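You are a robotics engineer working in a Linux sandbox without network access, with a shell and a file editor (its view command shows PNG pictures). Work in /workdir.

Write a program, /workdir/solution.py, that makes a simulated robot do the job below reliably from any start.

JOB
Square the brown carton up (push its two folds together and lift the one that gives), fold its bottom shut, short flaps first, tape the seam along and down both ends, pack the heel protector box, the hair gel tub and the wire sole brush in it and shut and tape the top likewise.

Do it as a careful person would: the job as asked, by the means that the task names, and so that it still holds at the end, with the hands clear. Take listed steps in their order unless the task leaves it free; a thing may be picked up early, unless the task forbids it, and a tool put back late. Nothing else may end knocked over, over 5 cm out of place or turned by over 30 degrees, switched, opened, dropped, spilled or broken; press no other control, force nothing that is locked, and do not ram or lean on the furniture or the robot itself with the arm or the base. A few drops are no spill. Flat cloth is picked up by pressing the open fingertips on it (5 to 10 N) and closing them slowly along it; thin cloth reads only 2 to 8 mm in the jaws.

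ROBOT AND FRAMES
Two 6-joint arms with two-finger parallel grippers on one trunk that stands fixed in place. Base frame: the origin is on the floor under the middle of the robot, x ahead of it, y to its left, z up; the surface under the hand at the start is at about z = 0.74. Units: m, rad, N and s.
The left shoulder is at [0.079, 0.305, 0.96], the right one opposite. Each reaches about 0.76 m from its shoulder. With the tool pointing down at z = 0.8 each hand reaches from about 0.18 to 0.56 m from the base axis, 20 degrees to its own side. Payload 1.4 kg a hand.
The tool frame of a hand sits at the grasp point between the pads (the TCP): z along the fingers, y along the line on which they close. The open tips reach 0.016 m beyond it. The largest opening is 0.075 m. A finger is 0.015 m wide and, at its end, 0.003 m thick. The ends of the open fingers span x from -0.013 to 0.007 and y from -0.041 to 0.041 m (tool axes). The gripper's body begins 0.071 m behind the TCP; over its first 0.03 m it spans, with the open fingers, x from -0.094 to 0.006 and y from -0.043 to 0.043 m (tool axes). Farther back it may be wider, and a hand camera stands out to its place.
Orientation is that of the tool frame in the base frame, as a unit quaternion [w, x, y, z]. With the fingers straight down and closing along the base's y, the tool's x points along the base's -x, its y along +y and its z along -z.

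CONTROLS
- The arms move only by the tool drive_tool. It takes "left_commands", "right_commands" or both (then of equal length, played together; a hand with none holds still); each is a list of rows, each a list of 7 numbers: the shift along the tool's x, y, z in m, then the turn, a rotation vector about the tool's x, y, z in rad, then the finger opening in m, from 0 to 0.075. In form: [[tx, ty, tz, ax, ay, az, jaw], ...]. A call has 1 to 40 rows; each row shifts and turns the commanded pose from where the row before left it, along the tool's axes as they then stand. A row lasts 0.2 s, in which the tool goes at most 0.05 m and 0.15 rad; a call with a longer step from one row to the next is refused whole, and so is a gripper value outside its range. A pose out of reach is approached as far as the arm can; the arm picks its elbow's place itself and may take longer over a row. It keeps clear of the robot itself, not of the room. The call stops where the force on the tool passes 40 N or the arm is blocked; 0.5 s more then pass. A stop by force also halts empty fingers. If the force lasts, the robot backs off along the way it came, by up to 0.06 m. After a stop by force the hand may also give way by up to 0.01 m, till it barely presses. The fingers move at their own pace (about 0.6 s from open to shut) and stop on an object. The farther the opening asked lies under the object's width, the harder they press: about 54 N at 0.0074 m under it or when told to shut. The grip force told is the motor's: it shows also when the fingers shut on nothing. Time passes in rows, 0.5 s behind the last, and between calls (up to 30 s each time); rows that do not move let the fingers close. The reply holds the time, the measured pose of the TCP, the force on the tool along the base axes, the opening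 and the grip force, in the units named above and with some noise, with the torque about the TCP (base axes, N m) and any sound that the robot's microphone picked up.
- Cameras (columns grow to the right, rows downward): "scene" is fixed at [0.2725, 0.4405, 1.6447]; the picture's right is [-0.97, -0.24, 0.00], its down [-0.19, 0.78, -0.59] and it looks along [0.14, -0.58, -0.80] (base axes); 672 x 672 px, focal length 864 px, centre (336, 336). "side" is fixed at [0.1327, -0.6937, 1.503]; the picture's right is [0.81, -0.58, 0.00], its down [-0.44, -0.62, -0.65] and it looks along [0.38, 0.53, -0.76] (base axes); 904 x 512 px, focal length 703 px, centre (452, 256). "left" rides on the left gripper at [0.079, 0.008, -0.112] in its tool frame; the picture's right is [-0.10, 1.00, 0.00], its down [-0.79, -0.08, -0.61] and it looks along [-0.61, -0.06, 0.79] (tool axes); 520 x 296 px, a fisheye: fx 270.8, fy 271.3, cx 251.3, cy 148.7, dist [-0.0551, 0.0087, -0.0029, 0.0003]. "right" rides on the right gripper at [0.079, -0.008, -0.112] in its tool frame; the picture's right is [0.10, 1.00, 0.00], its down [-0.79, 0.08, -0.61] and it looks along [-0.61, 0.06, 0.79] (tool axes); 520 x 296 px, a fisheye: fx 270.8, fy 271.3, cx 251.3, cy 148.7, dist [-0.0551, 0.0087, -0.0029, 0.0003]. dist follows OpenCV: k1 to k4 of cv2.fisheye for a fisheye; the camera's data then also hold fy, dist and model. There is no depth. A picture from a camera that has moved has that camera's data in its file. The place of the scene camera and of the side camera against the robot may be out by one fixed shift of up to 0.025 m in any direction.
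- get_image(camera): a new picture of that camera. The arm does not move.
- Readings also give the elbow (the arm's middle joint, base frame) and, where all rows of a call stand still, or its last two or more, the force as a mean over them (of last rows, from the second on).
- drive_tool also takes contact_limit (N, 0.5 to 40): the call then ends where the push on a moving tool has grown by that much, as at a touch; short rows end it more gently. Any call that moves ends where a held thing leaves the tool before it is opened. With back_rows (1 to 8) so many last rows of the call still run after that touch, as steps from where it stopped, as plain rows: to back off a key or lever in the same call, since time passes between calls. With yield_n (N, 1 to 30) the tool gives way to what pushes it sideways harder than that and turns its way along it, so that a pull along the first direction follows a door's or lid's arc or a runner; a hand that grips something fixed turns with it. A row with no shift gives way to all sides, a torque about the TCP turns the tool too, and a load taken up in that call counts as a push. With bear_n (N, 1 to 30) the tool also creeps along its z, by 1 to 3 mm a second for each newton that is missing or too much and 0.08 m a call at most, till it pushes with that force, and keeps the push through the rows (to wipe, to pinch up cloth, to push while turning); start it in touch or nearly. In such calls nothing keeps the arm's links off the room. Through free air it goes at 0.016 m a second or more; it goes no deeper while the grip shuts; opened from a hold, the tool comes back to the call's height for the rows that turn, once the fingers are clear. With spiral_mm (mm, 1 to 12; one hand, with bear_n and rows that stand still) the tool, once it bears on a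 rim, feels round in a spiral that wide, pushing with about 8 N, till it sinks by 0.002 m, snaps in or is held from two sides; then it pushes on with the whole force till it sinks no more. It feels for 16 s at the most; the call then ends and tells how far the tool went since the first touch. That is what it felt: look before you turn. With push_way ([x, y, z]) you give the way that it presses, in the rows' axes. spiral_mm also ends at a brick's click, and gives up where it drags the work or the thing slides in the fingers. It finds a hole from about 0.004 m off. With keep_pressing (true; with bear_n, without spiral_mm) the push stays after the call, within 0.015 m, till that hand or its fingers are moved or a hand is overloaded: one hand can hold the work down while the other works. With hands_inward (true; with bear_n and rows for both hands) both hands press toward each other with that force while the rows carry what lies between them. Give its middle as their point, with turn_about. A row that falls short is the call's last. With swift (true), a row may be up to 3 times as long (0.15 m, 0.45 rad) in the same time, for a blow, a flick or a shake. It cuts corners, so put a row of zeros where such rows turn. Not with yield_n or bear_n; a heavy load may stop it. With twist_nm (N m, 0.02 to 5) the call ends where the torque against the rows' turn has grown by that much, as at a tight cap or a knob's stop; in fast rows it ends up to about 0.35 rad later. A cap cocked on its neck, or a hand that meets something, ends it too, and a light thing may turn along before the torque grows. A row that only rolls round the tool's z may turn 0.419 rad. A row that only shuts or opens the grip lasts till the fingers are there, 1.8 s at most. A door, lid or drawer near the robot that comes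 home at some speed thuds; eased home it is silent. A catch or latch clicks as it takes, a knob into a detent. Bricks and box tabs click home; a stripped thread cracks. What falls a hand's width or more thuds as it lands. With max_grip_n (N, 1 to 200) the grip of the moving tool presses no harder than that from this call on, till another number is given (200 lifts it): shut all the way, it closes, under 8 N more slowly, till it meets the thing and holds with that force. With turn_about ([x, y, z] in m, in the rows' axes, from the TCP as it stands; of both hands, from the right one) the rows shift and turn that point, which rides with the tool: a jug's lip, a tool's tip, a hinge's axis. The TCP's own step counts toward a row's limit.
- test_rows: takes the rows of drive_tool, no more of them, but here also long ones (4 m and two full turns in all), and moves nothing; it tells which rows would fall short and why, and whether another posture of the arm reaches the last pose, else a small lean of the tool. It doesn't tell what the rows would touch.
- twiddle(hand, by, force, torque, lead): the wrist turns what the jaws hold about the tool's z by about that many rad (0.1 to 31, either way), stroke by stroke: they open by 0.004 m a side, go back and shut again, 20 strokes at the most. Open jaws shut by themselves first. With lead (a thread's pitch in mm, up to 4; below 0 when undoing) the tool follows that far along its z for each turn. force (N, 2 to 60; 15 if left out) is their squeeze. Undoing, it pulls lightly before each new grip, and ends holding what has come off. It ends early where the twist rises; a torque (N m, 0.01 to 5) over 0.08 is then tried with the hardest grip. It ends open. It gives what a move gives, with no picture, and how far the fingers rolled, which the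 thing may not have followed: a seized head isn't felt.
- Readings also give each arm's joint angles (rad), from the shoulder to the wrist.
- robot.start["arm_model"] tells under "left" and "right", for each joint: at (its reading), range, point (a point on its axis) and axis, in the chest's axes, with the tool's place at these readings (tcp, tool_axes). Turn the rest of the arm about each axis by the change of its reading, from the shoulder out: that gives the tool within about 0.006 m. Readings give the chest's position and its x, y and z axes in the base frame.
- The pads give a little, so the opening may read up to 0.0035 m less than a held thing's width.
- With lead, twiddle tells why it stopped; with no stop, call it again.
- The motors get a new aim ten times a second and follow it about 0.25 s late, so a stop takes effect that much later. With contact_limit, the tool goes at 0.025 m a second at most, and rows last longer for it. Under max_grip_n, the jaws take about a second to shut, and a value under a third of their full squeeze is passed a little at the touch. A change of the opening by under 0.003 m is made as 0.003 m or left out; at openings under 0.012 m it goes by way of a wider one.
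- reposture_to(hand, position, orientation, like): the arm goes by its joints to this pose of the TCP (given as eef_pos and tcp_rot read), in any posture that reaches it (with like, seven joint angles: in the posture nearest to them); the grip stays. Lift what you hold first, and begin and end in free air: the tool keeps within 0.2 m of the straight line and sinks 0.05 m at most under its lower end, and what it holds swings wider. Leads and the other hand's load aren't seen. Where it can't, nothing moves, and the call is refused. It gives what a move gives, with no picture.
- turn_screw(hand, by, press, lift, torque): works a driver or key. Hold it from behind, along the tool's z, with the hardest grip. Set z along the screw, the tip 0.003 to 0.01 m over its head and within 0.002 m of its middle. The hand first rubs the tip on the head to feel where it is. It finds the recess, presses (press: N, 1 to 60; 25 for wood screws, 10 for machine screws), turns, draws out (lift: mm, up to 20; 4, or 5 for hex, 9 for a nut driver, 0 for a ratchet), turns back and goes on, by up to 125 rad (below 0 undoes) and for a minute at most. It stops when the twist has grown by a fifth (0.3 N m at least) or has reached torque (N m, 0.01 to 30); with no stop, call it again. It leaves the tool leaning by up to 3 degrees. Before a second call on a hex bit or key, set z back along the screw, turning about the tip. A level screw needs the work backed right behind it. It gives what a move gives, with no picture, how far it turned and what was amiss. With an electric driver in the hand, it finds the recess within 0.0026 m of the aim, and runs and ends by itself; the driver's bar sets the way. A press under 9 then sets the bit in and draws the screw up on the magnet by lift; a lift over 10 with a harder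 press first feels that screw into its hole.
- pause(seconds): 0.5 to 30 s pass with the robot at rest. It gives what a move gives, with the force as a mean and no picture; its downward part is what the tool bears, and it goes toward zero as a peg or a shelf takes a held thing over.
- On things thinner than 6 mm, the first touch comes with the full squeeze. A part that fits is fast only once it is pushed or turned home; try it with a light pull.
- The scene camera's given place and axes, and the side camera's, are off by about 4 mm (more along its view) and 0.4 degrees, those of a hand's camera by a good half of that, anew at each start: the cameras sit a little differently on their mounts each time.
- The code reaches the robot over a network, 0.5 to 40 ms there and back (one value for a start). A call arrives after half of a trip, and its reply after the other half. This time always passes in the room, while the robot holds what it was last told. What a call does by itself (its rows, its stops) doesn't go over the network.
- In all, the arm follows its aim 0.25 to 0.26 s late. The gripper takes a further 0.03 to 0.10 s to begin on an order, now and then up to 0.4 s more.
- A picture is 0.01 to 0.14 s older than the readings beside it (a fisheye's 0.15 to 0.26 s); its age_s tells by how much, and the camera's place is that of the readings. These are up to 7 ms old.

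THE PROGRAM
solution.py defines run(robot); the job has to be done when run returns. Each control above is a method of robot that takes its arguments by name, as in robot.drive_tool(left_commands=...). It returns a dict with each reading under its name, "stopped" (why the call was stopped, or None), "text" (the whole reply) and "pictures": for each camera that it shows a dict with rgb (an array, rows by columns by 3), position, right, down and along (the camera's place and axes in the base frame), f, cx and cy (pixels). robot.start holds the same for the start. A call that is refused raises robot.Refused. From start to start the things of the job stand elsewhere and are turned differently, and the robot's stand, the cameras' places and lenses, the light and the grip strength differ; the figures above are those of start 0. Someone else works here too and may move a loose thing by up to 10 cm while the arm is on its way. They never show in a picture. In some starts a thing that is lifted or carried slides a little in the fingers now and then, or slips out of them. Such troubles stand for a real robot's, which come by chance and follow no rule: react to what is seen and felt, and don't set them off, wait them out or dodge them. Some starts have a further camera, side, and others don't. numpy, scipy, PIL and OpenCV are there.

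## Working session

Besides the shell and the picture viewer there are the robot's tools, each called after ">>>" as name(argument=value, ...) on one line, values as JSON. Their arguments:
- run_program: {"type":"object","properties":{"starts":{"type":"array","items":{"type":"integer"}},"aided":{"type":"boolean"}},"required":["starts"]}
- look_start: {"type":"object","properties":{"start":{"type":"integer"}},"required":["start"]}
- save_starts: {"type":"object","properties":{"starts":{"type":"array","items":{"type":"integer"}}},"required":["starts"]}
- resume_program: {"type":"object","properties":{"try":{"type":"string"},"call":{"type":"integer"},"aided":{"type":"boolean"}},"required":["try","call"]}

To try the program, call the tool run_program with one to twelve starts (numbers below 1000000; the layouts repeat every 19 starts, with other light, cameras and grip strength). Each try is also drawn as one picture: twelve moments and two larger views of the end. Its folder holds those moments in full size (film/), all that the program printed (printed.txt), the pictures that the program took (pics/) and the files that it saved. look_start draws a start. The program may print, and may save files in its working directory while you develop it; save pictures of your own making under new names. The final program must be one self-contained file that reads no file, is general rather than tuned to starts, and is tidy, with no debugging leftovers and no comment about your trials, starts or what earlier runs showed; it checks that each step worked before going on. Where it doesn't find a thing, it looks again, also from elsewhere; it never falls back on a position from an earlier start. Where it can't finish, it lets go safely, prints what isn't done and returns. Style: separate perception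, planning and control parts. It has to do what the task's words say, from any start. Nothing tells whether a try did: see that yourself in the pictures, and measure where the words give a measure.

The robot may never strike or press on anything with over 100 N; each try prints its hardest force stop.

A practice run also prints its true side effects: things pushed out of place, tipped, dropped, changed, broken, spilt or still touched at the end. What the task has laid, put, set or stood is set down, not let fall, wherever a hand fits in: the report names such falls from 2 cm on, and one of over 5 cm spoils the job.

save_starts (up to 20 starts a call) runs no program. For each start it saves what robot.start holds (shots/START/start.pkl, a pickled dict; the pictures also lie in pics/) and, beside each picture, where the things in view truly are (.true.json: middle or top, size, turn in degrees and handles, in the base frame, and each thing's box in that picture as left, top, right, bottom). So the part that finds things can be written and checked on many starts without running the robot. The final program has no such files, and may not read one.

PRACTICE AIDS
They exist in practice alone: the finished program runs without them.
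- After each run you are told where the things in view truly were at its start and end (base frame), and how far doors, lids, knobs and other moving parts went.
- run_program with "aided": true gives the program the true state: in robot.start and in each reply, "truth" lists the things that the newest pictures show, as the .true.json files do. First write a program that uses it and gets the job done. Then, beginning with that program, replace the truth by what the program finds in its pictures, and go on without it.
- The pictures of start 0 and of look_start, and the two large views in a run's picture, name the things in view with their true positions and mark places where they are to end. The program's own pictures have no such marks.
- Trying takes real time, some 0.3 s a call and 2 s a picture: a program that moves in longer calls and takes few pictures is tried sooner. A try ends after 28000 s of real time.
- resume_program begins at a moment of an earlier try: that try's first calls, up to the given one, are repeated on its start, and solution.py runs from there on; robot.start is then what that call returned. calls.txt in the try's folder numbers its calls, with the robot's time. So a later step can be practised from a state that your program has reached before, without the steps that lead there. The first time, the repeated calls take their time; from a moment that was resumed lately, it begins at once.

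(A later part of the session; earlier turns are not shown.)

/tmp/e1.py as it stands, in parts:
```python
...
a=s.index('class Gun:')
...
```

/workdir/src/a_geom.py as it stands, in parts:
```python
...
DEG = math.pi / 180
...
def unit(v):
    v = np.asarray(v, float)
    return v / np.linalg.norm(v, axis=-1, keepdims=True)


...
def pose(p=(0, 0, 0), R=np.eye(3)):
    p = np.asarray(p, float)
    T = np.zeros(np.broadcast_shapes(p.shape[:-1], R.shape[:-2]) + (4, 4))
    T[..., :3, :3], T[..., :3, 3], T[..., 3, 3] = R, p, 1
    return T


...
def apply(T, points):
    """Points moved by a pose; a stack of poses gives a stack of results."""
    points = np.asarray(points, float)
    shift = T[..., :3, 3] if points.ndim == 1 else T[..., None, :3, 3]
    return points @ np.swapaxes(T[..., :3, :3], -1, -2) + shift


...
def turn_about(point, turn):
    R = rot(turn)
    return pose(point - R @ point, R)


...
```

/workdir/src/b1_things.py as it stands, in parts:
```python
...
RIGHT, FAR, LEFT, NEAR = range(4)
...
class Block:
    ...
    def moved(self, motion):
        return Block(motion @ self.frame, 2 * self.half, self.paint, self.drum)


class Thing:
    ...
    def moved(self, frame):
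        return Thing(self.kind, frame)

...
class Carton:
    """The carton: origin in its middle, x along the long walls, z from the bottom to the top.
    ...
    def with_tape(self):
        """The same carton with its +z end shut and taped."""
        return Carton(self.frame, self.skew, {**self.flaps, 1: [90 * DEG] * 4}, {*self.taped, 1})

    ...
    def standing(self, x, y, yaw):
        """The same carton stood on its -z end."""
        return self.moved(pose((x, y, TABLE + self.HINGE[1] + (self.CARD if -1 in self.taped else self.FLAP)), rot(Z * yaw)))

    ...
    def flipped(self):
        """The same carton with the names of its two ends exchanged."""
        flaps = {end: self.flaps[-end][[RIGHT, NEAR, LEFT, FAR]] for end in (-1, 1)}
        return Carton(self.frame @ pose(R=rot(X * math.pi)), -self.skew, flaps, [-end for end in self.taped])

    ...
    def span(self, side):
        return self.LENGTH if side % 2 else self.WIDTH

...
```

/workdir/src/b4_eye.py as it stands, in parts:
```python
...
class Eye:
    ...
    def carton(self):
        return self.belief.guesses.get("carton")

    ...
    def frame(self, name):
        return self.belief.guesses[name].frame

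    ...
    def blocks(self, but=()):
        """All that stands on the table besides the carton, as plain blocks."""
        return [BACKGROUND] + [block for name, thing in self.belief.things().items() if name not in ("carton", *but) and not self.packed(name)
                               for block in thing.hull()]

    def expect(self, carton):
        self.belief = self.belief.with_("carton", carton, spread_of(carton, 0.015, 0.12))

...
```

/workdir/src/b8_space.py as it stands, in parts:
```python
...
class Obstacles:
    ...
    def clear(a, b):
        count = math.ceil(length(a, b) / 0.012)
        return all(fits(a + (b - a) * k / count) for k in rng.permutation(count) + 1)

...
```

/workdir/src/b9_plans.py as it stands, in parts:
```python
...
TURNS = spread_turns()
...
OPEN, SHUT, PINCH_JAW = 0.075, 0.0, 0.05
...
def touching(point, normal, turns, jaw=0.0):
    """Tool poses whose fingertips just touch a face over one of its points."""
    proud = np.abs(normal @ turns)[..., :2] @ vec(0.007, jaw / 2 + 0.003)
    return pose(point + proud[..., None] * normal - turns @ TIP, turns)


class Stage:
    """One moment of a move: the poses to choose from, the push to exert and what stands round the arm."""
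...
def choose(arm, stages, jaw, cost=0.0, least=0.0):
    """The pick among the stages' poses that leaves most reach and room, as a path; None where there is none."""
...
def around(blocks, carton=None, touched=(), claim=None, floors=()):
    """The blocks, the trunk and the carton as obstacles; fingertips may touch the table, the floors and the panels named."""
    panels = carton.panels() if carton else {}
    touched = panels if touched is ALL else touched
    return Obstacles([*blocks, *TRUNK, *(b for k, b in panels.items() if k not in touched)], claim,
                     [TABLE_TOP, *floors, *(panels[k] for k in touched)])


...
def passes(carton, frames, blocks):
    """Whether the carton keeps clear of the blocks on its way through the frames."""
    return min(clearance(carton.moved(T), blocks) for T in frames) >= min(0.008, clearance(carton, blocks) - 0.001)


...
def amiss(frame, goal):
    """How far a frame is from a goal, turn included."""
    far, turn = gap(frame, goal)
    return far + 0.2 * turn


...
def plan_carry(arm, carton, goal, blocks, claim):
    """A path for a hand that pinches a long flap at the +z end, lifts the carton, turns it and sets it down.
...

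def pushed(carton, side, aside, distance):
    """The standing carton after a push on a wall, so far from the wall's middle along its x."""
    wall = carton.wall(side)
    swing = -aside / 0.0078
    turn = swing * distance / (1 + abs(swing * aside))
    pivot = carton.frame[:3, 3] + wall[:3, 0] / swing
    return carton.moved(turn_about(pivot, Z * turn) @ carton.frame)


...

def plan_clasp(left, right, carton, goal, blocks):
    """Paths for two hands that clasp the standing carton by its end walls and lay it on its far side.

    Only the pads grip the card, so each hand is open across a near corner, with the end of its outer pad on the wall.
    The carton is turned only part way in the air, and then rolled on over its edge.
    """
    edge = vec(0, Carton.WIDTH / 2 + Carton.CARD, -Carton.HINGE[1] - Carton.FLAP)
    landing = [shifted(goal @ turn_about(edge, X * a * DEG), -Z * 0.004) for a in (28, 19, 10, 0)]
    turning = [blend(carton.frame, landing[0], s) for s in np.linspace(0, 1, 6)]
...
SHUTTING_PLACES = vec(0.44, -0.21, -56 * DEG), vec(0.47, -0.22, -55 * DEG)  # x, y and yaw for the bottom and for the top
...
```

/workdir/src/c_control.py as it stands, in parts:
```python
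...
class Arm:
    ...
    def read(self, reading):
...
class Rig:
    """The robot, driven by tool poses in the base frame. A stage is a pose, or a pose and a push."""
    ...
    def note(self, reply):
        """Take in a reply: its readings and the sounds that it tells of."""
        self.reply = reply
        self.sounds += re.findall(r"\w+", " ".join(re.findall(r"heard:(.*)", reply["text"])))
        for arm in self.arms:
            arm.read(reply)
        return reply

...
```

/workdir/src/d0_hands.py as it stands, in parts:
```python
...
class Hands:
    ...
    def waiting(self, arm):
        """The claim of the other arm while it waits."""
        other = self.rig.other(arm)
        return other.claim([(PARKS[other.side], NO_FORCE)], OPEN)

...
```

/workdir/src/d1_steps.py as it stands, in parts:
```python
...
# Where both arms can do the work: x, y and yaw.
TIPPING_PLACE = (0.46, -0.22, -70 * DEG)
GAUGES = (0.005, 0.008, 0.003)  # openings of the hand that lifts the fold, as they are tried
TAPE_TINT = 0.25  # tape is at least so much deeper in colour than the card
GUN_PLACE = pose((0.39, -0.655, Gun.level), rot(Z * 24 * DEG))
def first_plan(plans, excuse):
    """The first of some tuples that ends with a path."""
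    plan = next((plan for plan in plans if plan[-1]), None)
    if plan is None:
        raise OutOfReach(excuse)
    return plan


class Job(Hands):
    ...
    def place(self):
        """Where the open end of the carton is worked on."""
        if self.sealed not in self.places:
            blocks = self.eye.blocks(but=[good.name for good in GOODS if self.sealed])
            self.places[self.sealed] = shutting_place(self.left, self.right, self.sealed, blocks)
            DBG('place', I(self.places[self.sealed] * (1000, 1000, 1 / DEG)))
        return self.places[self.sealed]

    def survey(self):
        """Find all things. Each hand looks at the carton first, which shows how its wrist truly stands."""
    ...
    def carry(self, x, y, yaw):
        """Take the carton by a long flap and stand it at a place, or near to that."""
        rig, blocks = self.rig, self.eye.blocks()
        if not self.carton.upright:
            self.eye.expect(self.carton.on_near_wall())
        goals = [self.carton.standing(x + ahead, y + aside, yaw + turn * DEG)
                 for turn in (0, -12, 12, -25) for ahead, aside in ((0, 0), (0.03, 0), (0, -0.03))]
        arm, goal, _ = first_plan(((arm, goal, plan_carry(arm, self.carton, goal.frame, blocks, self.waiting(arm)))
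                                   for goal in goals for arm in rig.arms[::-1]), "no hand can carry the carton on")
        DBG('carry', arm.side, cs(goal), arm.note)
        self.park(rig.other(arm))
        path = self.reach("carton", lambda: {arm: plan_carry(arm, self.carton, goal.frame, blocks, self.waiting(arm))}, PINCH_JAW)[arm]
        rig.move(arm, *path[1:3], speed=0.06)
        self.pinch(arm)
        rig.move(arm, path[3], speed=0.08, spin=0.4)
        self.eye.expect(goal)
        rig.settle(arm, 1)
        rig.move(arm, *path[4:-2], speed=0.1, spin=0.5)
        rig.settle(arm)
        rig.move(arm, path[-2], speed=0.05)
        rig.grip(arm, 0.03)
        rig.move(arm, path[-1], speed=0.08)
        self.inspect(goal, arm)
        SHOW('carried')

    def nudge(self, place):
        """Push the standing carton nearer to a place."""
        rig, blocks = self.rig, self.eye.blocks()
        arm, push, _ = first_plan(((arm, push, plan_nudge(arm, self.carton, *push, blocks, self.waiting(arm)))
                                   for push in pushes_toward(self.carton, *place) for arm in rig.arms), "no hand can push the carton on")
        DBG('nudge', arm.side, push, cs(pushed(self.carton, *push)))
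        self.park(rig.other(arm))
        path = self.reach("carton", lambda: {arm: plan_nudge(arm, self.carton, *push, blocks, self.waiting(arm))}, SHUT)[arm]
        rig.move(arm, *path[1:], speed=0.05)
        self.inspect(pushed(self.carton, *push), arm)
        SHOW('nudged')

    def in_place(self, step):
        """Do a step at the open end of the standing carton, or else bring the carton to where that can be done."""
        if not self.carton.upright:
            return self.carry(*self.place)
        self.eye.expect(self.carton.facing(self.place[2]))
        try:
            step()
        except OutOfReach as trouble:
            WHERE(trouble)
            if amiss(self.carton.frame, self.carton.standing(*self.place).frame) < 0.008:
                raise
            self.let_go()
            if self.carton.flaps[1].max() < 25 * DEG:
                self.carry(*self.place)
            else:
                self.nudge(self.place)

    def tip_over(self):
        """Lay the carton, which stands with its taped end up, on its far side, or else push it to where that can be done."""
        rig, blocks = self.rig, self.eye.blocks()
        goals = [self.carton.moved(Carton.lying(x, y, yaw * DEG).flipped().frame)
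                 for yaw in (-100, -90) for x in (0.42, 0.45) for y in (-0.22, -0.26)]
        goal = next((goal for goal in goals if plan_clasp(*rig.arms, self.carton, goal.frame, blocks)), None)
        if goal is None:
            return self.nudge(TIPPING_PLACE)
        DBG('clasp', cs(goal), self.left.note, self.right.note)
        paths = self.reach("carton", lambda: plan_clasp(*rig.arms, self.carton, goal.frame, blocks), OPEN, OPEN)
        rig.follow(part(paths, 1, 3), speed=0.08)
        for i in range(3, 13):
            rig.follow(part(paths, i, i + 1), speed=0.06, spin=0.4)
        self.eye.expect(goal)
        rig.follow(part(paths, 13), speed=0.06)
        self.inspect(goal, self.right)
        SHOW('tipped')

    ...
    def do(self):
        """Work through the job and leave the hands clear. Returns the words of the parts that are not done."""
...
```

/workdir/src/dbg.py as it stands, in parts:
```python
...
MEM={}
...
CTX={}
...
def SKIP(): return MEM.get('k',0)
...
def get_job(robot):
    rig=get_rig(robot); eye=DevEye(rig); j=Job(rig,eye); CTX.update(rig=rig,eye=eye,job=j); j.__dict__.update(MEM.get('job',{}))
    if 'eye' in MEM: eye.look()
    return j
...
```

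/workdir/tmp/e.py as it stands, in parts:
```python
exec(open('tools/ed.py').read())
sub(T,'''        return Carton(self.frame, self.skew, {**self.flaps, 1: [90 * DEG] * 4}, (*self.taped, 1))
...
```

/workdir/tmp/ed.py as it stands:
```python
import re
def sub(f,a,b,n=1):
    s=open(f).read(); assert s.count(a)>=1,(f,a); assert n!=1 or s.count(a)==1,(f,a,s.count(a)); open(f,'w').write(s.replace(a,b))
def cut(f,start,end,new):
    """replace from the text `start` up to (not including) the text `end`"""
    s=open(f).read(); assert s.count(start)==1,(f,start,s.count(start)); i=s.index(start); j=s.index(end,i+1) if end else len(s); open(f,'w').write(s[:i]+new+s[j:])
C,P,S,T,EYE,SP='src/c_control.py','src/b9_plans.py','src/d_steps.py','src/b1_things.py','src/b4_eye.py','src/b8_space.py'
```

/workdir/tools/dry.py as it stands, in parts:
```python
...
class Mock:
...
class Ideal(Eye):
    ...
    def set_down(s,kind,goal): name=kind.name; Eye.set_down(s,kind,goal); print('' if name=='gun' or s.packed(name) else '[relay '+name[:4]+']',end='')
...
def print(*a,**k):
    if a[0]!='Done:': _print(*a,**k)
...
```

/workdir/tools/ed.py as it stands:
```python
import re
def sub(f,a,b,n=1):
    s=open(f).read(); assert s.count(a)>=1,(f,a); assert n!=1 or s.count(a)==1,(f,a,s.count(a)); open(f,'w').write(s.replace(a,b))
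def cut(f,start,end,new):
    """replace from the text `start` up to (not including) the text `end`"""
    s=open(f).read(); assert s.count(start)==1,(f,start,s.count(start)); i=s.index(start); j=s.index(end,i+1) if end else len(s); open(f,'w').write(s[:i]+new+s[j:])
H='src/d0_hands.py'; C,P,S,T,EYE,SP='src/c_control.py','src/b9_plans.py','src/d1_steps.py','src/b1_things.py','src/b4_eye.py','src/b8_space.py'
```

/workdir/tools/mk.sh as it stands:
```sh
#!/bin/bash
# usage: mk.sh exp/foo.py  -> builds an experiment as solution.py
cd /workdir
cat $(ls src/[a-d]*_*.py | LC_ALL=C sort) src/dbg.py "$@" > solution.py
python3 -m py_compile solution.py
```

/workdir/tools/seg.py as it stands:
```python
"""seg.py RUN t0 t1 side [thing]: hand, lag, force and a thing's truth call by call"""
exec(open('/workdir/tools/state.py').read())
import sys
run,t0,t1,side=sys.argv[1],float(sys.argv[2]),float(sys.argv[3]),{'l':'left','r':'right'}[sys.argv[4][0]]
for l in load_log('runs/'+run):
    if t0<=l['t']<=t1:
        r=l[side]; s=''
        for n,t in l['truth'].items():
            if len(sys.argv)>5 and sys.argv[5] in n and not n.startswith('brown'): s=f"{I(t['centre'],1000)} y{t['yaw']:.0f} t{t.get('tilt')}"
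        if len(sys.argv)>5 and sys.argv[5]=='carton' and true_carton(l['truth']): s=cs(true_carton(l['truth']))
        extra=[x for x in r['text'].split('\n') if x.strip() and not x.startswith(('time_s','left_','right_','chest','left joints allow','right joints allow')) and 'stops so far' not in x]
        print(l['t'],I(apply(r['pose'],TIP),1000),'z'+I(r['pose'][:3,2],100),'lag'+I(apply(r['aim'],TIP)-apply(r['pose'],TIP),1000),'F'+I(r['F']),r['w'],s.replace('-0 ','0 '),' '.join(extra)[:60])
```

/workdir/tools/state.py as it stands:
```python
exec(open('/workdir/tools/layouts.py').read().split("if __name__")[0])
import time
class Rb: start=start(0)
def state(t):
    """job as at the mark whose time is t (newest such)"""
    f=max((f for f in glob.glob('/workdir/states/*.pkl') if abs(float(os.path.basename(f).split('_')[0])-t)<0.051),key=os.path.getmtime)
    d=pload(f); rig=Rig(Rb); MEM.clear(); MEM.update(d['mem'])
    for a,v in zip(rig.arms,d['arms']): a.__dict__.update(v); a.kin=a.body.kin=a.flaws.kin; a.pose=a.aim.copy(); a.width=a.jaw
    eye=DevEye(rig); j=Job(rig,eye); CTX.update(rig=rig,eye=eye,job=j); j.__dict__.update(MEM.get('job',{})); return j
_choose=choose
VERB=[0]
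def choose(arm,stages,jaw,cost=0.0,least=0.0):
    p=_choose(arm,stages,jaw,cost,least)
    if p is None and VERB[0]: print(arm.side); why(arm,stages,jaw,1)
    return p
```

View /workdir/runs/101_start32/film.png

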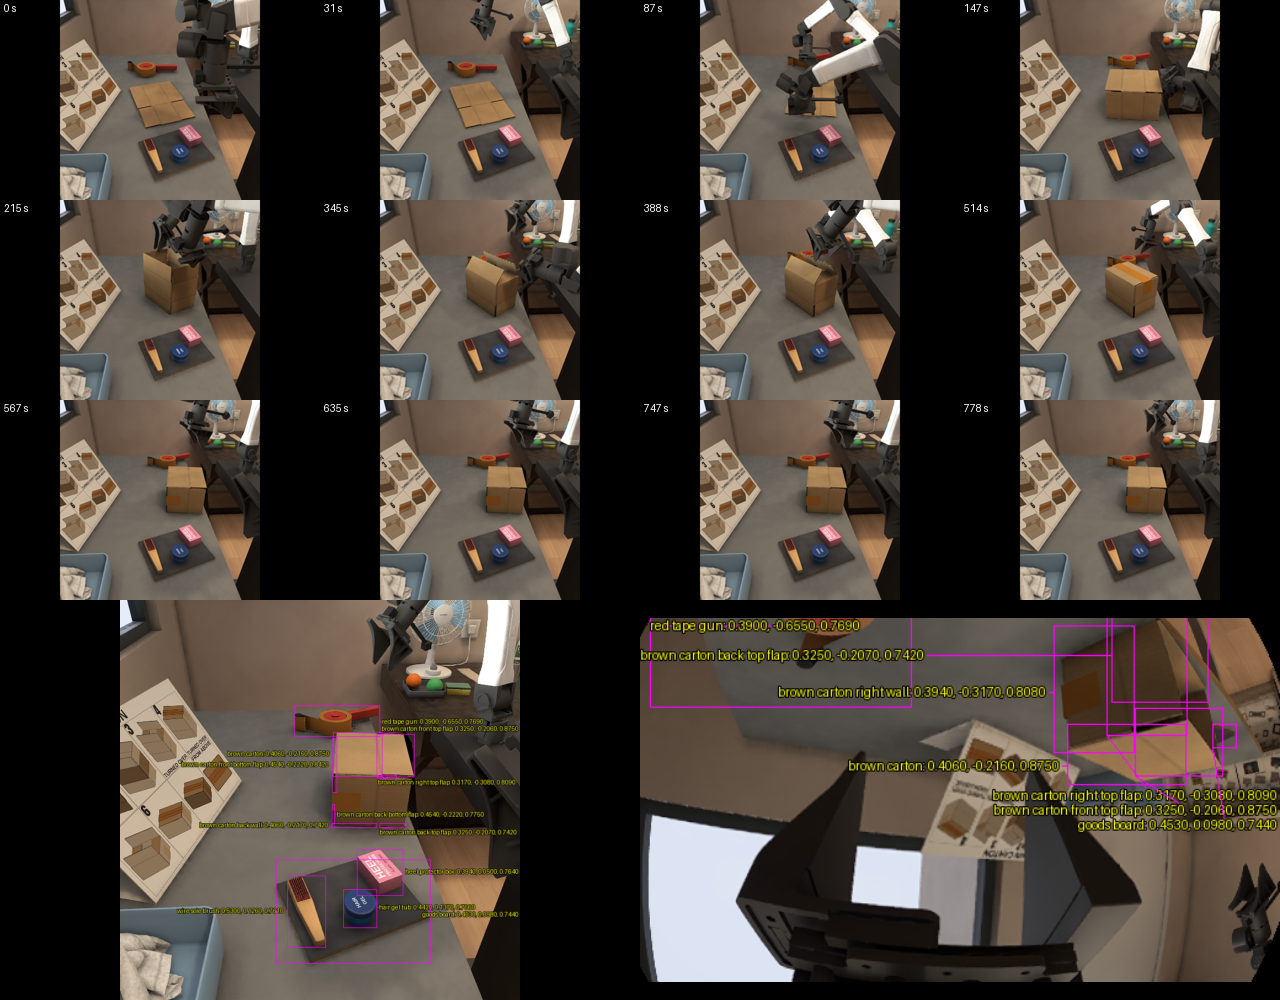

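```bash
cd /workdir && cat > tmp/carrymap.py <<'E'
exec(open('/workdir/tools/dry.py').read().split("if __name__=='__main__':\n  for")[0])
def job(i):
    r=Mock(i%19); rig=Rig(r); eye=Ideal(rig,i); MEM.clear(); j=Job(rig,eye); CTX.update(rig=rig,eye=eye,job=j); eye.set_down(Gun,GUN_PLACE); return j
def lying(x,y,yaw): 
    c=Carton.lying(x,y,yaw*DEG); return Carton(c.frame,0,{1:[0]*4,-1:[90*DEG]*4},[-1])
def can(j,c,place):
    b=j.eye.blocks()
    for k,(turn,ahead,aside) in enumerate([(t,a,s) for t in (0,-12,12,-25) for a,s in ((0,0),(0.03,0),(0,-0.03))]):
        g=c.standing(place[0]+ahead,place[1]+aside,place[2]+turn*DEG)
        for arm in j.rig.arms[::-1]:
            if plan_carry(arm,c,g.frame,b,j.waiting(arm)): return k,arm
    return None
if __name__=='__main__':
  for i in map(int,sys.argv[1:]):
    j=job(i); print(i,*[I((a.flaws.numbers[3:6])/DEG) for a in j.rig.arms])
    for x in (0.38,0.406,0.43,0.455,0.48):
        s=''
        for yaw in (-107,-97,-87):
            for y in (-0.3,-0.26,-0.216,-0.18):
                r=can(j,lying(x,y,yaw),SHUTTING_PLACES[1]); s+='   -  ' if r is None else f" {r[1].side[0]}{r[0]:x}.{r[1].note[0]*100:02.0f}"
            s+=' |'
        print(x,s,flush=True)
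E
(timeout 500 python3 tmp/carrymap.py 13 32 > tmp/f1.txt 2>&1 & timeout 500 python3 tmp/carrymap.py 51 70 > tmp/f2.txt 2>&1; wait); cat tmp/f1.txt tmp/f2.txt
```

```text
13 (0 0 0) (0 0 0)
0.38  r0.11 r0.08   -     -   |   -     -     -     -   |   -     -     -     -   |
0.406  r0.21 r0.13 l0.12 l0.06 | r0.19 r0.14 r0.10   -   |   -     -     -     -   |
0.43  r0.22 r0.22 r0.16 r0.09 | r0.14 r0.14 r0.21 r0.16 | r0.17 r0.15 r0.22 r0.22 |
0.455  r0.21 r0.21 r0.21 r0.15 | r0.22 r0.22 r0.22 r0.22 | r0.25 r0.23 r0.22 r0.22 |
0.48  r0.21 r0.21 r0.21 r0.21 | r0.22 r0.21 r0.21 r0.21 | r0.17 r0.23 r0.21 r0.22 |
32 (2 -1 -5) (0 -1 -1)
0.38  r0.08 r0.10   -     -   |   -     -     -     -   |   -     -     -     -   |
0.406  r0.19 r0.11 r0.06 l0.07 | r0.17 r0.12 r0.10   -   |   -     -     -     -   |
0.43  r0.24 r0.22 r0.14 r0.06 | r0.13 r0.18 r0.11 r0.11 | r0.17 r0.14 r0.22 r0.23 |
0.455  r0.18 r0.18 r0.18 r0.18 | r0.22 r0.21 r0.22 r0.21 | r0.06 r0.23 r0.11 r0.11 |
0.48  r0.18 r0.18 r0.18 r0.18 | r0.25 r0.25 r0.18 r0.18 | r0.13 r0.25 r0.25 r0.25 |
51 (4 -1 -3) (-5 -1 -3)
0.38  r0.06   -     -     -   |   -     -     -     -   |   -     -     -     -   |
0.406  r0.19 r0.10 l0.06 l0.06 | r0.19 r0.12 r0.09   -   |   -     -     -     -   |
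0.43  r0.21 r0.19 r0.12 r0.10 | r0.18 r0.19 r0.18 r0.14 | r0.19 r0.19 r0.19 r0.20 |
0.455  r0.20 r0.19 r0.14 r0.14 | r0.22 r0.20 r0.20 r0.19 | r0.19 r0.26 r0.19 r0.18 |
0.48  r0.19 r0.20 r0.17 r0.14 | r0.22 r0.22 r0.19 r0.20 | r0.21 r0.27 r0.22 r0.22 |
70 (-1 3 -4) (2 -2 4)
0.38  r0.11   -     -     -   |   -     -     -     -   |   -     -     -     -   |
0.406  r0.12 r0.11 l0.13 l0.05 | r0.14 r0.10   -     -   |   -     -     -     -   |
0.43  r0.22 r0.19 r0.13 r0.11 | r0.15 r0.14 r0.08 r0.08 | r0.17 r0.16 r0.22 r0.17 |
0.455  r0.20 r0.20 r0.20 r0.15 | r0.08 r0.08 r0.08 r0.08 | r0.11 r0.12 r0.15 r0.15 |
0.48  r0.20 r0.20 r0.20 r0.20 | r0.15 r0.20 r0.20 r0.20 | r0.16 r0.19 r0.22 r0.22 |
```

```bash
cd /workdir && python3 - <<'E'
exec(open('tools/ed.py').read())
cut(P,"def pushed(carton, side, aside, distance):","def plan_clasp",'''def pushing_frame(carton, side):
    """A frame in the middle of a wall that rises from the table: x along the table, y outward, z up."""
    wall = carton.wall(side)
    along = unit(np.cross(wall[:3, 1], Z))
    return pose(wall[:3, 3], np.column_stack([along, np.cross(Z, along), Z]))


def pushed(carton, side, aside, distance):
    """The carton after a push on a wall, so far beside the wall's middle."""
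    swing = -aside / (0.0078 if carton.upright else 0.005)
    turn = swing * distance / (1 + abs(swing * aside))
    pivot = carton.frame[:3, 3] + pushing_frame(carton, side)[:3, 0] / swing
    return carton.moved(turn_about(pivot, Z * turn) @ carton.frame)


def pushes_toward(carton, goal):
    """The pushes that bring the carton nearer to a frame, the best first."""
    spans = {side: carton.span(side) for side in (LEFT, NEAR, RIGHT)} if carton.upright else dict.fromkeys((LEFT, RIGHT), 2 * Carton.HINGE[0])
    pushes = [(side, share * span, distance) for side, span in spans.items()
              for share in (-0.37, -0.15, 0.15, 0.37) for distance in np.arange(0.015, 0.11, 0.015)]
    rated = sorted((amiss(pushed(carton, *push).frame, goal), push) for push in pushes)
    return [push for left_over, push in rated if left_over < amiss(carton.frame, goal)]


def plan_nudge(arm, carton, side, aside, distance, blocks, claim):
    """A path for a fingertip that gives such a push."""
    states = [pushed(carton, side, aside, d) for d in np.linspace(0, distance, 5)]
    if not passes(carton, [state.frame for state in states], blocks):
        return None
    stages = []
    for state, off in [(states[0], 0.025), (states[0], 0.012), *((state, 0) for state in states), (states[-1], 0.025)]:
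        face = pushing_frame(state, side)
        stages.append(Stage(touching(apply(face, (aside, Carton.CARD + off, -0.01)), face[:3, 1], TURNS), around(blocks, state, [(side, 0)], claim)))
    return choose(arm, stages, SHUT, 1 + TURNS[:, :, 2] @ pushing_frame(states[2], side)[:3, 1], 0.004)


''')
sub(S,'''TIPPING_PLACE = (0.46, -0.22, -70 * DEG)
''','''TIPPING_PLACE, LYING_PLACE = (0.46, -0.22, -70 * DEG), (0.45, -0.27, -100 * DEG)
''')
sub(S,'''        """Take the carton by a long flap and stand it at a place, or near to that."""''','''        """Take the carton by a long flap and stand it at a place or near to that, or else push it to where that can be done."""''')
sub(S,'''        arm, goal, _ = first_plan(((arm, goal, plan_carry(arm, self.carton, goal.frame, blocks, self.waiting(arm)))
                                   for goal in goals for arm in rig.arms[::-1]), "no hand can carry the carton on")
''','''        arm, goal = next(((arm, goal) for goal in goals for arm in rig.arms[::-1]
                          if plan_carry(arm, self.carton, goal.frame, blocks, self.waiting(arm))), (None, None))
        if arm is None:
            return self.nudge(goals[0] if self.carton.upright else Carton.lying(*LYING_PLACE))
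''')
sub(S,'''    def nudge(self, place):
        """Push the standing carton nearer to a place."""''','''    def nudge(self, goal):
        """Push the carton nearer to where a goal shows it."""''')
sub(S,"pushes_toward(self.carton, *place)","pushes_toward(self.carton, goal.frame)")
sub(S,"                self.nudge(self.place)\n","                self.nudge(self.carton.standing(*self.place))\n")
sub(S,"return self.nudge(TIPPING_PLACE)","return self.nudge(self.carton.standing(*TIPPING_PLACE))")
E
cat > tmp/claspmap.py <<'E'
exec(open('/workdir/tmp/carrymap.py').read().split("if __name__=='__main__':\n  for i in map(int,sys.argv[1:]):\n    j=job")[0])
for i in map(int,sys.argv[1:]):
    j=job(i); print(i,*[I((a.flaws.numbers[3:6])/DEG) for a in j.rig.arms])
    for start in ((0.435,-0.21,-54),(0.46,-0.22,-70)):
      c=Carton(np.eye(4)).standing(start[0],start[1],start[2]*DEG).with_tape(); s=str(start)
      for yaw in (-100,-90):
        for x in (0.42,0.44,0.46):
            for y in (-0.22,-0.26):
                p=plan_clasp(*j.rig.arms,c,Carton.lying(x,y,yaw*DEG).flipped().frame,j.eye.blocks()); s+='   -  ' if p is None else f" {j.left.note[0]*100:02.0f}/{j.right.note[0]*100:02.0f}"
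            s+=' |'
      print(s,flush=True)
E
(timeout 500 python3 tmp/claspmap.py 13 32 21 > tmp/f1.txt 2>&1 & timeout 500 python3 tmp/claspmap.py 51 70 42 > tmp/f2.txt 2>&1; wait); cat tmp/f1.txt tmp/f2.txt; grep -h "^clasp\|\[tipped\| clasp" runs/100_*/dev.txt runs/097*/dev.txt | sed 's/<t[^>]*> //; s/ +(.*-(0 0 0 0)//; s/ +(.*//' | cut -c1-120
```

```text
13 (0 0 0) (0 0 0)
(0.435, -0.21, -54) 15/11 23/06 | 10/11 20/06 | 07/11 13/06 | 34/06   -   | 33/06   -   | 41/06   -   |
(0.46, -0.22, -70) 36/30 36/18 | 36/30 36/16 | 36/28 34/17 | 36/18 50/13 | 50/18 36/12 | 36/18 36/10 |
Traceback (most recent call last):
  File "/workdir/tmp/claspmap.py", line 3, in <module>
    j=job(i); print(i,*[I((a.flaws.numbers[3:6])/DEG) for a in j.rig.arms])
  File "<string>", line 3, in job
  File "<string>", line 7, in __init__
TypeError: 'tuple' object is not callable
51 (4 -1 -3) (-5 -1 -3)
(0.435, -0.21, -54) 23/06 34/06 | 19/06 28/06 | 15/06 19/06 |   -     -   |   -     -   |   -     -   |
(0.46, -0.22, -70) 46/24 31/20 | 31/23 31/20 | 34/20 31/20 | 46/19 31/06 | 46/18 46/06 | 31/16 31/06 |
Traceback (most recent call last):
  File "/workdir/tmp/claspmap.py", line 3, in <module>
    j=job(i); print(i,*[I((a.flaws.numbers[3:6])/DEG) for a in j.rig.arms])
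  File "<string>", line 3, in job
  File "<string>", line 7, in __init__
TypeError: 'tuple' object is not callable
clasp c(420 -220 809) yaw-100 z(98 -17 -0) sk1
[tipped] c(419 -221 808) yaw-101 z(98 -19 0) sk0
clasp c(420 -220 809) yaw-100 z(98 -17 -0) sk0
[tipped] c(422 -223 808) yaw-101 z(98 -19 0) sk0
clasp c(420 -220 809) yaw-100 z(98 -17 -0) sk1
[tipped] c(421 -217 808) yaw-100 z(-99 17 0) sk-1
clasp c(420 -220 809) yaw-100 z(98 -17 -0) sk1
[tipped] c(420 -219 808) yaw-101 z(98 -19 0) sk1
clasp c(420 -220 809) yaw-100 z(98 -17 -0) sk1
[tipped] c(415 -218 808) yaw-100 z(-99 17 0) sk0
clasp c(420 -220 809) yaw-100 z(98 -17 -0) sk0
[tipped] c(419 -220 808) yaw-99 z(99 -16 0) sk0
clasp c(420 -220 809) yaw-100 z(98 -17 -0) sk0
[tipped] c(423 -222 808) yaw-102 z(98 -21 0) sk0
clasp c(420 -220 809) yaw-100 z(98 -17 -0) sk0
[tipped] c(420 -221 808) yaw-102 z(-98 20 0) sk0
clasp c(420 -220 809) yaw-100 z(98 -17 -0) sk0
[tipped] c(419 -218 808) yaw-99 z(99 -16 0) sk0
```

```bash
cd /workdir && python3 - <<'E'
exec(open('tools/ed.py').read())
sub(S,"for x in (0.42, 0.45) for y in (-0.22, -0.26)]","for x in (0.44, 0.42) for y in (-0.22, -0.26)]")
E
cat > exp/lying.py <<'E'
def run(robot):
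    CTX.update(most=3,upto=4)
    j=get_job(robot)
    for a in j.rig.arms: a.adrift=True
    c=Carton.lying(0.406,-0.217,-97*DEG); j.eye.expect(Carton(c.frame,0,{1:[0]*4,-1:[90*DEG]*4},[-1]))
    j.survey(); j.sealed=1; MEM['k']=4
    j.nudge(Carton.lying(*LYING_PLACE))
    try: builtins.print('LEFT',j.do()[:1])
    except SystemExit: builtins.print('stopped at task',SKIP())
E
tools/mk.sh exp/lying.py; tail -3 runs/101_start32/calls.txt | cut -c1-150; grep -n "" runs/101_start32/calls.txt | awk -F'[ :]+' '{print}' | sed -n '395,400p' | cut -c1-100
```

```text
524 774.6 s drive_tool
525 775.9 s drive_tool
526 778.3 s drive_tool
395:395 548.4 s drive_tool
396:396 549.1 s reposture_to
397:397 549.9 s reposture_to
398:398 551.6 s drive_tool
399:399 552.9 s drive_tool
400:400 554.2 s drive_tool
```

>>> resume_program(try="101_start32", call=526, aided=true)

```text
start 32: the program crashed; ended at 779 s after 1 calls; force stops 0; side effects: none; picture: runs/102_start32/film.png
truly, at the start (base frame, m): brown carton middle [0.476, -0.146, 0.742], turned -74.0 degrees; heel protector box middle [0.394, 0.05, 0.764], turned -67.0 degrees; brown carton inside top [0.436, -0.157, 0.808], turned -74.0 degrees; hair gel tub middle [0.442, 0.137, 0.766], turned -70.0 degrees; wire sole brush middle [0.53, 0.126, 0.761], turned -73.0 degrees; goods board middle [0.453, 0.098, 0.744], turned -70.0 degrees; brown carton left bottom flap middle [0.392, -0.133, 0.748], turned to 0.0 degrees (shut 90.0, open 0.0); brown carton front bottom flap middle [0.398, -0.168, 0.742], turned to 0.0 degrees (shut 90.0, open 0.0); brown carton left wall middle [0.467, -0.112, 0.748], turned to 2.0 degrees (shut 90.0, open 0.0); brown carton back bottom flap middle [0.433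, -0.293, 0.75], turned to 0.0 degrees (shut 90.0, open 0.0); brown carton right bottom flap middle [0.446, -0.326, 0.744], turned to -0.0 degrees (shut 90.0, open 0.0); brown carton back wall middle [0.511, -0.271, 0.75], turned to 178.0 degrees (shut 90.0, open 0.0); brown carton left top flap middle [0.541, -0.091, 0.748], turned to 0.0 degrees (shut 90.0, open 0.0); brown carton front top flap middle [0.555, -0.124, 0.742], turned to 0.0 degrees (shut 90.0, open 0.0); brown carton right wall middle [0.521, -0.305, 0.744], turned to 2.0 degrees (shut 90.0, open 0.0); brown carton back top flap middle [0.59, -0.249, 0.75], turned to 0.0 degrees (shut 90.0, open 0.0)
truly, at the end (base frame, m): brown carton middle [0.406, -0.216, 0.875], turned -97.0 degrees; heel protector box middle [0.394, 0.05, 0.764], turned -67.0 degrees; brown carton inside top [0.448, -0.221, 0.809], turned -97.0 degrees; hair gel tub middle [0.442, 0.137, 0.766], turned -70.0 degrees; wire sole brush middle [0.53, 0.126, 0.761], turned -73.0 degrees; red tape gun middle [0.39, -0.655, 0.769], turned 25.0 degrees; brown carton right top flap middle [0.317, -0.308, 0.809], turned to -0.0 degrees (shut 90.0, open 0.0); brown carton right wall middle [0.394, -0.317, 0.808], turned to 89.7 degrees (shut 90.0, open 0.0); brown carton right bottom flap middle [0.442, -0.29, 0.809], turned to 89.7 degrees (shut 90.0, open 0.0); brown carton front top flap middle [0.325, -0.206, 0.875], turned to 0.5 degrees (shut 90.0, open 0.0); goods board middle [0.453, 0.098, 0.744], turned -70.0 degrees; brown carton front bottom flap middle [0.454, -0.222, 0.842], turned to 90.0 degrees (shut 90.0, open 0.0); brown carton back top flap middle [0.325, -0.207, 0.742], turned to 1.0 degrees (shut 90.0, open 0.0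); brown carton back bottom flap middle [0.454, -0.222, 0.775], turned to 90.0 degrees (shut 90.0, open 0.0); brown carton back wall middle [0.406, -0.217, 0.742], turned to 90.3 degrees (shut 90.0, open 0.0)
truly, parts that move: brown carton left bottom flap turns from 90 (shut) to 0 (open) degrees: 0 at the start, -25 to 153.3 on the way, 89.7 at the end; brown carton front bottom flap turns from 90 (shut) to 0 (open) degrees: 0 at the start, -0.5 to 90.4 on the way, 90 at the end; brown carton left wall turns from 90 (shut) to 0 (open) degrees: 2 at the start, 2 to 135 on the way, 89.7 at the end; brown carton back bottom flap turns from 90 (shut) to 0 (open) degrees: 0 at the start, -10.3 to 90.3 on the way, 90 at the end; brown carton right bottom flap turns from 90 (shut) to 0 (open) degrees: -0 at the start, -0.1 to 100.2 on the way, 89.7 at the end; brown carton back wall turns from 90 (shut) to 0 (open) degrees: 178 at the start, 45 to 178 on the way, 90.3 at the end; brown carton left top flap turns from 90 (shut) to 0 (open) degrees: 0 at the start, 0 to 0 on the way, 0 at the end; brown carton front top flap turns from 90 (shut) to 0 (open) degrees: 0 at the start, -1.6 to 4 on the way, 0.5 at the end
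Traceback (most recent call last):
  File "solution.py", line 3051, in run
    j.survey(); j.sealed=1; MEM['k']=4
    ~~~~~~~~^^
  File "solution.py", line 2353, in survey
    eye.look((), ["carton"])
    ~~~~~~~~^^^^^^^^^^^^^^^^
  File "solution.py", line 994, in look
    self.digest([self._view(name, held is None) for name in (*self.fixed, *hands)], sought, held)
    ~~~~~~~~~~~^^^^^^^^^^^^^^^^^^^^^^^^^^^^^^^^^^^^^^^^^^^^^^^^^^^^^^^^^^^^^^^^^^^^^^^^^^^^^^^^^^
  File "solution.py", line 3009, in digest
    Eye.digest(s,views,sought,held); s.th=th
    ~~~~~~~~~~^^^^^^^^^^^^^^^^^^^^^
  File "solution.py", line 1012, in digest
    fit = self._first_fit(prior, views)
  File "solution.py", line 1048, in _first_fit
    return Fit(prior, views)
  File "solution.py", line 772, in __init__
    slopes, offsets, weights = self._trace(reach)
                               ~~~~~~~~~~~^^^^^^^
  File "solution.py", line 802, in _trace
    self.owners = np.concatenate([trace.owners for trace in self.traces])
                  ~~~~~~~~~~~~~~^^^^^^^^^^^^^^^^^^^^^^^^^^^^^^^^^^^^^^^^^
ValueError: need at least one array to concatenate
```

```bash
cd /workdir && python3 - <<'E'
s=open('exp/lying.py').read()
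s=s.replace("    j=get_job(robot)","""    robot.start['pictures']={}
    for c in ('scene','side'):
        try: robot.start['pictures'].update(robot.get_image(camera=c)['pictures'])
        except robot.Refused: pass
    j=get_job(robot)""")
open('exp/lying.py','w').write(s)
E
tools/mk.sh exp/lying.py
```

```text
(no output)
```

>>> resume_program(try="101_start32", call=526, aided=true)

```text
start 32: the program ran to its end; ended at 1027 s after 143 calls; force stops 0; side effects: none; picture: runs/103_start32/film.png
truly, at the start (base frame, m): brown carton middle [0.476, -0.146, 0.742], turned -74.0 degrees; heel protector box middle [0.394, 0.05, 0.764], turned -67.0 degrees; brown carton inside top [0.436, -0.157, 0.808], turned -74.0 degrees; hair gel tub middle [0.442, 0.137, 0.766], turned -70.0 degrees; wire sole brush middle [0.53, 0.126, 0.761], turned -73.0 degrees; goods board middle [0.453, 0.098, 0.744], turned -70.0 degrees; brown carton left bottom flap middle [0.392, -0.133, 0.748], turned to 0.0 degrees (shut 90.0, open 0.0); brown carton front bottom flap middle [0.398, -0.168, 0.742], turned to 0.0 degrees (shut 90.0, open 0.0); brown carton left wall middle [0.467, -0.112, 0.748], turned to 2.0 degrees (shut 90.0, open 0.0); brown carton back bottom flap middle [0.433, -0.293, 0.75], turned to 0.0 degrees (shut 90.0, open 0.0); brown carton right bottom flap middle [0.446, -0.326, 0.744], turned to -0.0 degrees (shut 90.0, open 0.0); brown carton back wall middle [0.511, -0.271, 0.75], turned to 178.0 degrees (shut 90.0, open 0.0); brown carton left top flap middle [0.541, -0.091, 0.748], turned to 0.0 degrees (shut 90.0, open 0.0); brown carton front top flap middle [0.555, -0.124, 0.742], turned to 0.0 degrees (shut 90.0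, open 0.0); brown carton right wall middle [0.521, -0.305, 0.744], turned to 2.0 degrees (shut 90.0, open 0.0); brown carton back top flap middle [0.59, -0.249, 0.75], turned to 0.0 degrees (shut 90.0, open 0.0)
truly, at the end (base frame, m): brown carton middle [0.443, -0.264, 0.875], turned -107.0 degrees; heel protector box middle [0.394, 0.05, 0.764], turned -67.0 degrees; hair gel tub middle [0.442, 0.137, 0.766], turned -70.0 degrees; wire sole brush middle [0.53, 0.126, 0.761], turned -73.0 degrees; brown carton front top flap middle [0.365, -0.241, 0.875], turned to 0.3 degrees (shut 90.0, open 0.0); brown carton right top flap middle [0.339, -0.34, 0.809], turned to -0.0 degrees (shut 90.0, open 0.0); brown carton right wall middle [0.413, -0.362, 0.808], turned to 89.7 degrees (shut 90.0, open 0.0); brown carton front bottom flap middle [0.489, -0.278, 0.842], turned to 90.0 degrees (shut 90.0, open 0.0); brown carton left top flap middle [0.398, -0.145, 0.808], turned to 0.0 degrees (shut 90.0, open 0.0); brown carton back top flap middle [0.365, -0.241, 0.742], turned to 1.0 degrees (shut 90.0, open 0.0); brown carton left wall middle [0.472, -0.167, 0.808], turned to 89.7 degrees (shut 90.0, open 0.0); brown carton back bottom flap middle [0.489, -0.279, 0.775], turned to 90.0 degrees (shut 90.0, open 0.0); brown carton back wall middle [0.443, -0.265, 0.742], turned to 90.3 degrees (shut 90.0, open 0.0); goods board middle [0.453, 0.098, 0.744], turned -70.0 degrees; red tape gun middle [0.39, -0.655, 0.769], turned 25.0 degrees
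truly, parts that move: brown carton left bottom flap turns from 90 (shut) to 0 (open) degrees: 0 at the start, 0 to 89.7 on the way, 89.7 at the end; brown carton front bottom flap turns from 90 (shut) to 0 (open) degrees: 0 at the start, 0 to 90 on the way, 90 at the end; brown carton left wall turns from 90 (shut) to 0 (open) degrees: 2 at the start, 2 to 89.7 on the way, 89.7 at the end; brown carton back bottom flap turns from 90 (shut) to 0 (open) degrees: 0 at the start, 0 to 90 on the way, 90 at the end; brown carton right bottom flap turns from 90 (shut) to 0 (open) degrees: -0 at the start, -0 to 89.7 on the way, 89.7 at the end; brown carton back wall turns from 90 (shut) to 0 (open) degrees: 178 at the start, 90.3 to 178 on the way, 90.3 at the end; brown carton left top flap turns from 90 (shut) to 0 (open) degrees: 0 at the start, 0 to 0 on the way, 0 at the end; brown carton front top flap turns from 90 (shut) to 0 (open) degrees: 0 at the start, 0 to 1.1 on the way, 0.3 at the end
stopped at task 4
```

```bash
cd /workdir && cut -c1-200 runs/103_start32/dev.txt
```

```text
resume at [778.3      0.3221   0.3047   1.0465   0.2904  -0.5592   0.9897] nearest 0.18297868728351938
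  EYE@779 C(3 8 0)1 sk0 (0 -1 0 1)[0.52 268]
nudge left (2, 0.01329, np.float64(0.03)) c(401 -249 809) yaw-102 z(-98 20 -0) sk0 +(0 -1 1 3) -(90 90 90 90)
[nudged] c(403 -242 808) yaw-101 z(-98 19 0) sk0 +(0 0 0 1)
place (470 -220 -55)
carry right c(470 -220 792) yaw-55 z(0 0 100) sk-0 +(1 -0 -1 4) -(90 90 90 90) (0.13, 0.007, 0.007)
A step did not work: the fingers missed a flap
   @t836.6 turn_over>carry>pinch 
  EYE@848 C(-43 13 1)2 sk1 (7 -6 5 -2)[0.27 948]
  EYE@862 C(-43 12 1)1 sk1 (7 -7 5 -2)[0.25 925]
  EYE@874 C(-42 12 1)1 sk1 (7 -6 5 -2)[0.28 793]
  EYE@888 C(-43 12 1)1 sk1 (7 -6 5 -2)[0.27 815]
  EYE@904 C(-45 13 1)1 sk1 (7 -7 5 -1)[0.24 510]
  EYE@918 C(-44 13 1)1 sk1 (7 -7 5 -2)[0.27 789]
  EYE@931 C(-45 13 1)1 sk1 (7 -6 0 -1)[0.26 698]
  EYE@946 C(-46 13 1)1 sk1 (7 -6 5 -2)[0.28 655]
  EYE@959 C(-45 13 1)1 sk1 (7 -6 5 -2)[0.25 373]
  EYE@970 C(-46 13 1)1 sk1 (7 -6 0 -2)[0.28 505]
A step did not work: the carton is not found
   @t969.5 inspect>find 
  EYE@987 C(-27 -44 0)89 sk2 (23 -31 5 16)[0.36 1237]
[again] c(443 -264 808) yaw-107 z(-96 29 0) sk0 +(0 0 0 1)
<t1002.2 c130> nudge right (0, -0.032782, np.float64(0.105)) c(501 -313 809) yaw-164 z(-28 96 -1) sk2 +(5 16 23 -30) -(90 90 90 90)
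A step did not work: the right arm has no free way
   @t1002.2 turn_over>carry>nudge>reach>approach>travel 
  EYE@1016 C(-28 -46 0)89 sk2 (4 20 30 -36)[0.37 1283]
[again] c(443 -264 808) yaw-107 z(-96 29 0) sk0 +(0 0 0 1)
<t1027.2 c141> nudge right (0, -0.032782, np.float64(0.105)) c(501 -314 809) yaw-164 z(-28 96 0) sk1 +(4 20 30 -35) -(90 90 90 90)
A step did not work: the right arm has no free way
   @t1027.2 turn_over>carry>nudge>reach>approach>travel 
```

```bash
cd /workdir && python3 tools/seg.py 103_start32 824 840 r carton | cut -c1-170; python3 tools/replay.py 103_start32 848 -v | cut -c1-900; python3 tools/replay.py 103_start32 2>/dev/null | sed -n 6,9p
```

```text
826.1 (292 -546 979) z(64 23 -73) lag(0 -0 1) F(-0 -1 0) 0.075 c(403 -242 809) yaw-101 z(-98 19 0) sk0 +(0 0 0 1) -(0 90 0 90) 
832.2 (280 -255 883) z(52 -82 -23) lag(-0 -1 -0) F(-0 1 1) 0.05 c(404 -242 808) yaw-101 z(-98 19 0) sk0 +(0 1 0 1) -(0 90 0 90) 
835.5 (310 -298 885) z(52 -82 -22) lag(1 -0 1) F(-1 5 -2) 0.05 c(432 -263 808) yaw-107 z(-96 29 0) sk0 +(0 1 0 1) -(90 90 90 90) 
836.6 (310 -298 885) z(52 -82 -22) lag(1 -0 2) F(-1 -1 0) 0.0 c(443 -264 808) yaw-107 z(-96 29 -0) sk0 +(0 0 0 1) -(90 90 90 90) 
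838.8 (310 -298 885) z(52 -82 -22) lag(-0 -1 0) F(-1 -4 2) 0.0 c(443 -264 808) yaw-107 z(-96 29 -0) sk0 +(0 0 0 1) -(90 90 90 90) 
    flap 3 -1 [  0.1 101. ] > 62 [ 0.17 15.  ] 14
    flap 1 -6 [  0.21 218.  ] > 0 [  0.26 185.  ] 19
    flap 2 5 [ 0.23 92.  ] > 77 [ 0.26 66.  ] -2
    flap 0 7 [ 0.29 85.  ] > 7 [ 0.31 87.  ] -5
    seek carton [(255, [0.17, 1188.0]), (243, [0.15, 1083.0]), (278, [0.19, 1114.0]), (269, [0.19, 1236.0]), (253, [0.16, 1196.0]), (243, [0.15, 1090.0]), (277, [0.19, 1100.0]), (270, [0.19, 1236.0])] 374
    seek carton [(226, [0.16, 1142.0]), (226, [0.16, 1113.0]), (199, [0.14, 1149.0]), (194, [0.12, 1157.0]), (260, [0.16, 1132.0]), (255, [0.15, 1070.0]), (278, [0.19, 1086.0]), (423, [0.34, 1128.0]), (246, [0.21, 1123.0]), (251, [0.18, 1154.0]), (189, [0.13, 1121.0]), (182, [0.13, 1185.0]), (249, [0.15, 1047.0]), (252, [0.16, 1151.0]), (466, [0.35, 1210.0]), (259, [0.18, 1163.0]), (247, [0.2, 1153.0]), (253, [0.19, 1038.0]), (207, [0.14, 1003.0]), (255, [0.2, 1182.0]), (210, [0.15, 989.0]), (260, [0.19, 1074.0]), (220, [0.14, 959.0]), (340, [0.27, 1093.0])] 374
848 view  box(-1 0 0)0[0.61 143] tub(0 -1 0)0[0.60 117] brush(0 0 0)0[0.56 227] board(0 0 0)0[0.64 314] C(-43 13 1)2 sk1 (7 -6 5 -2)[0.27 948] 12.0s
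814 reach  0.5s
822 view  0.7s
833 reach  0.2s
848 view  C(-43 13 1)2 sk1 (7 -6 5 -2)[0.27 948] 11.8s
```

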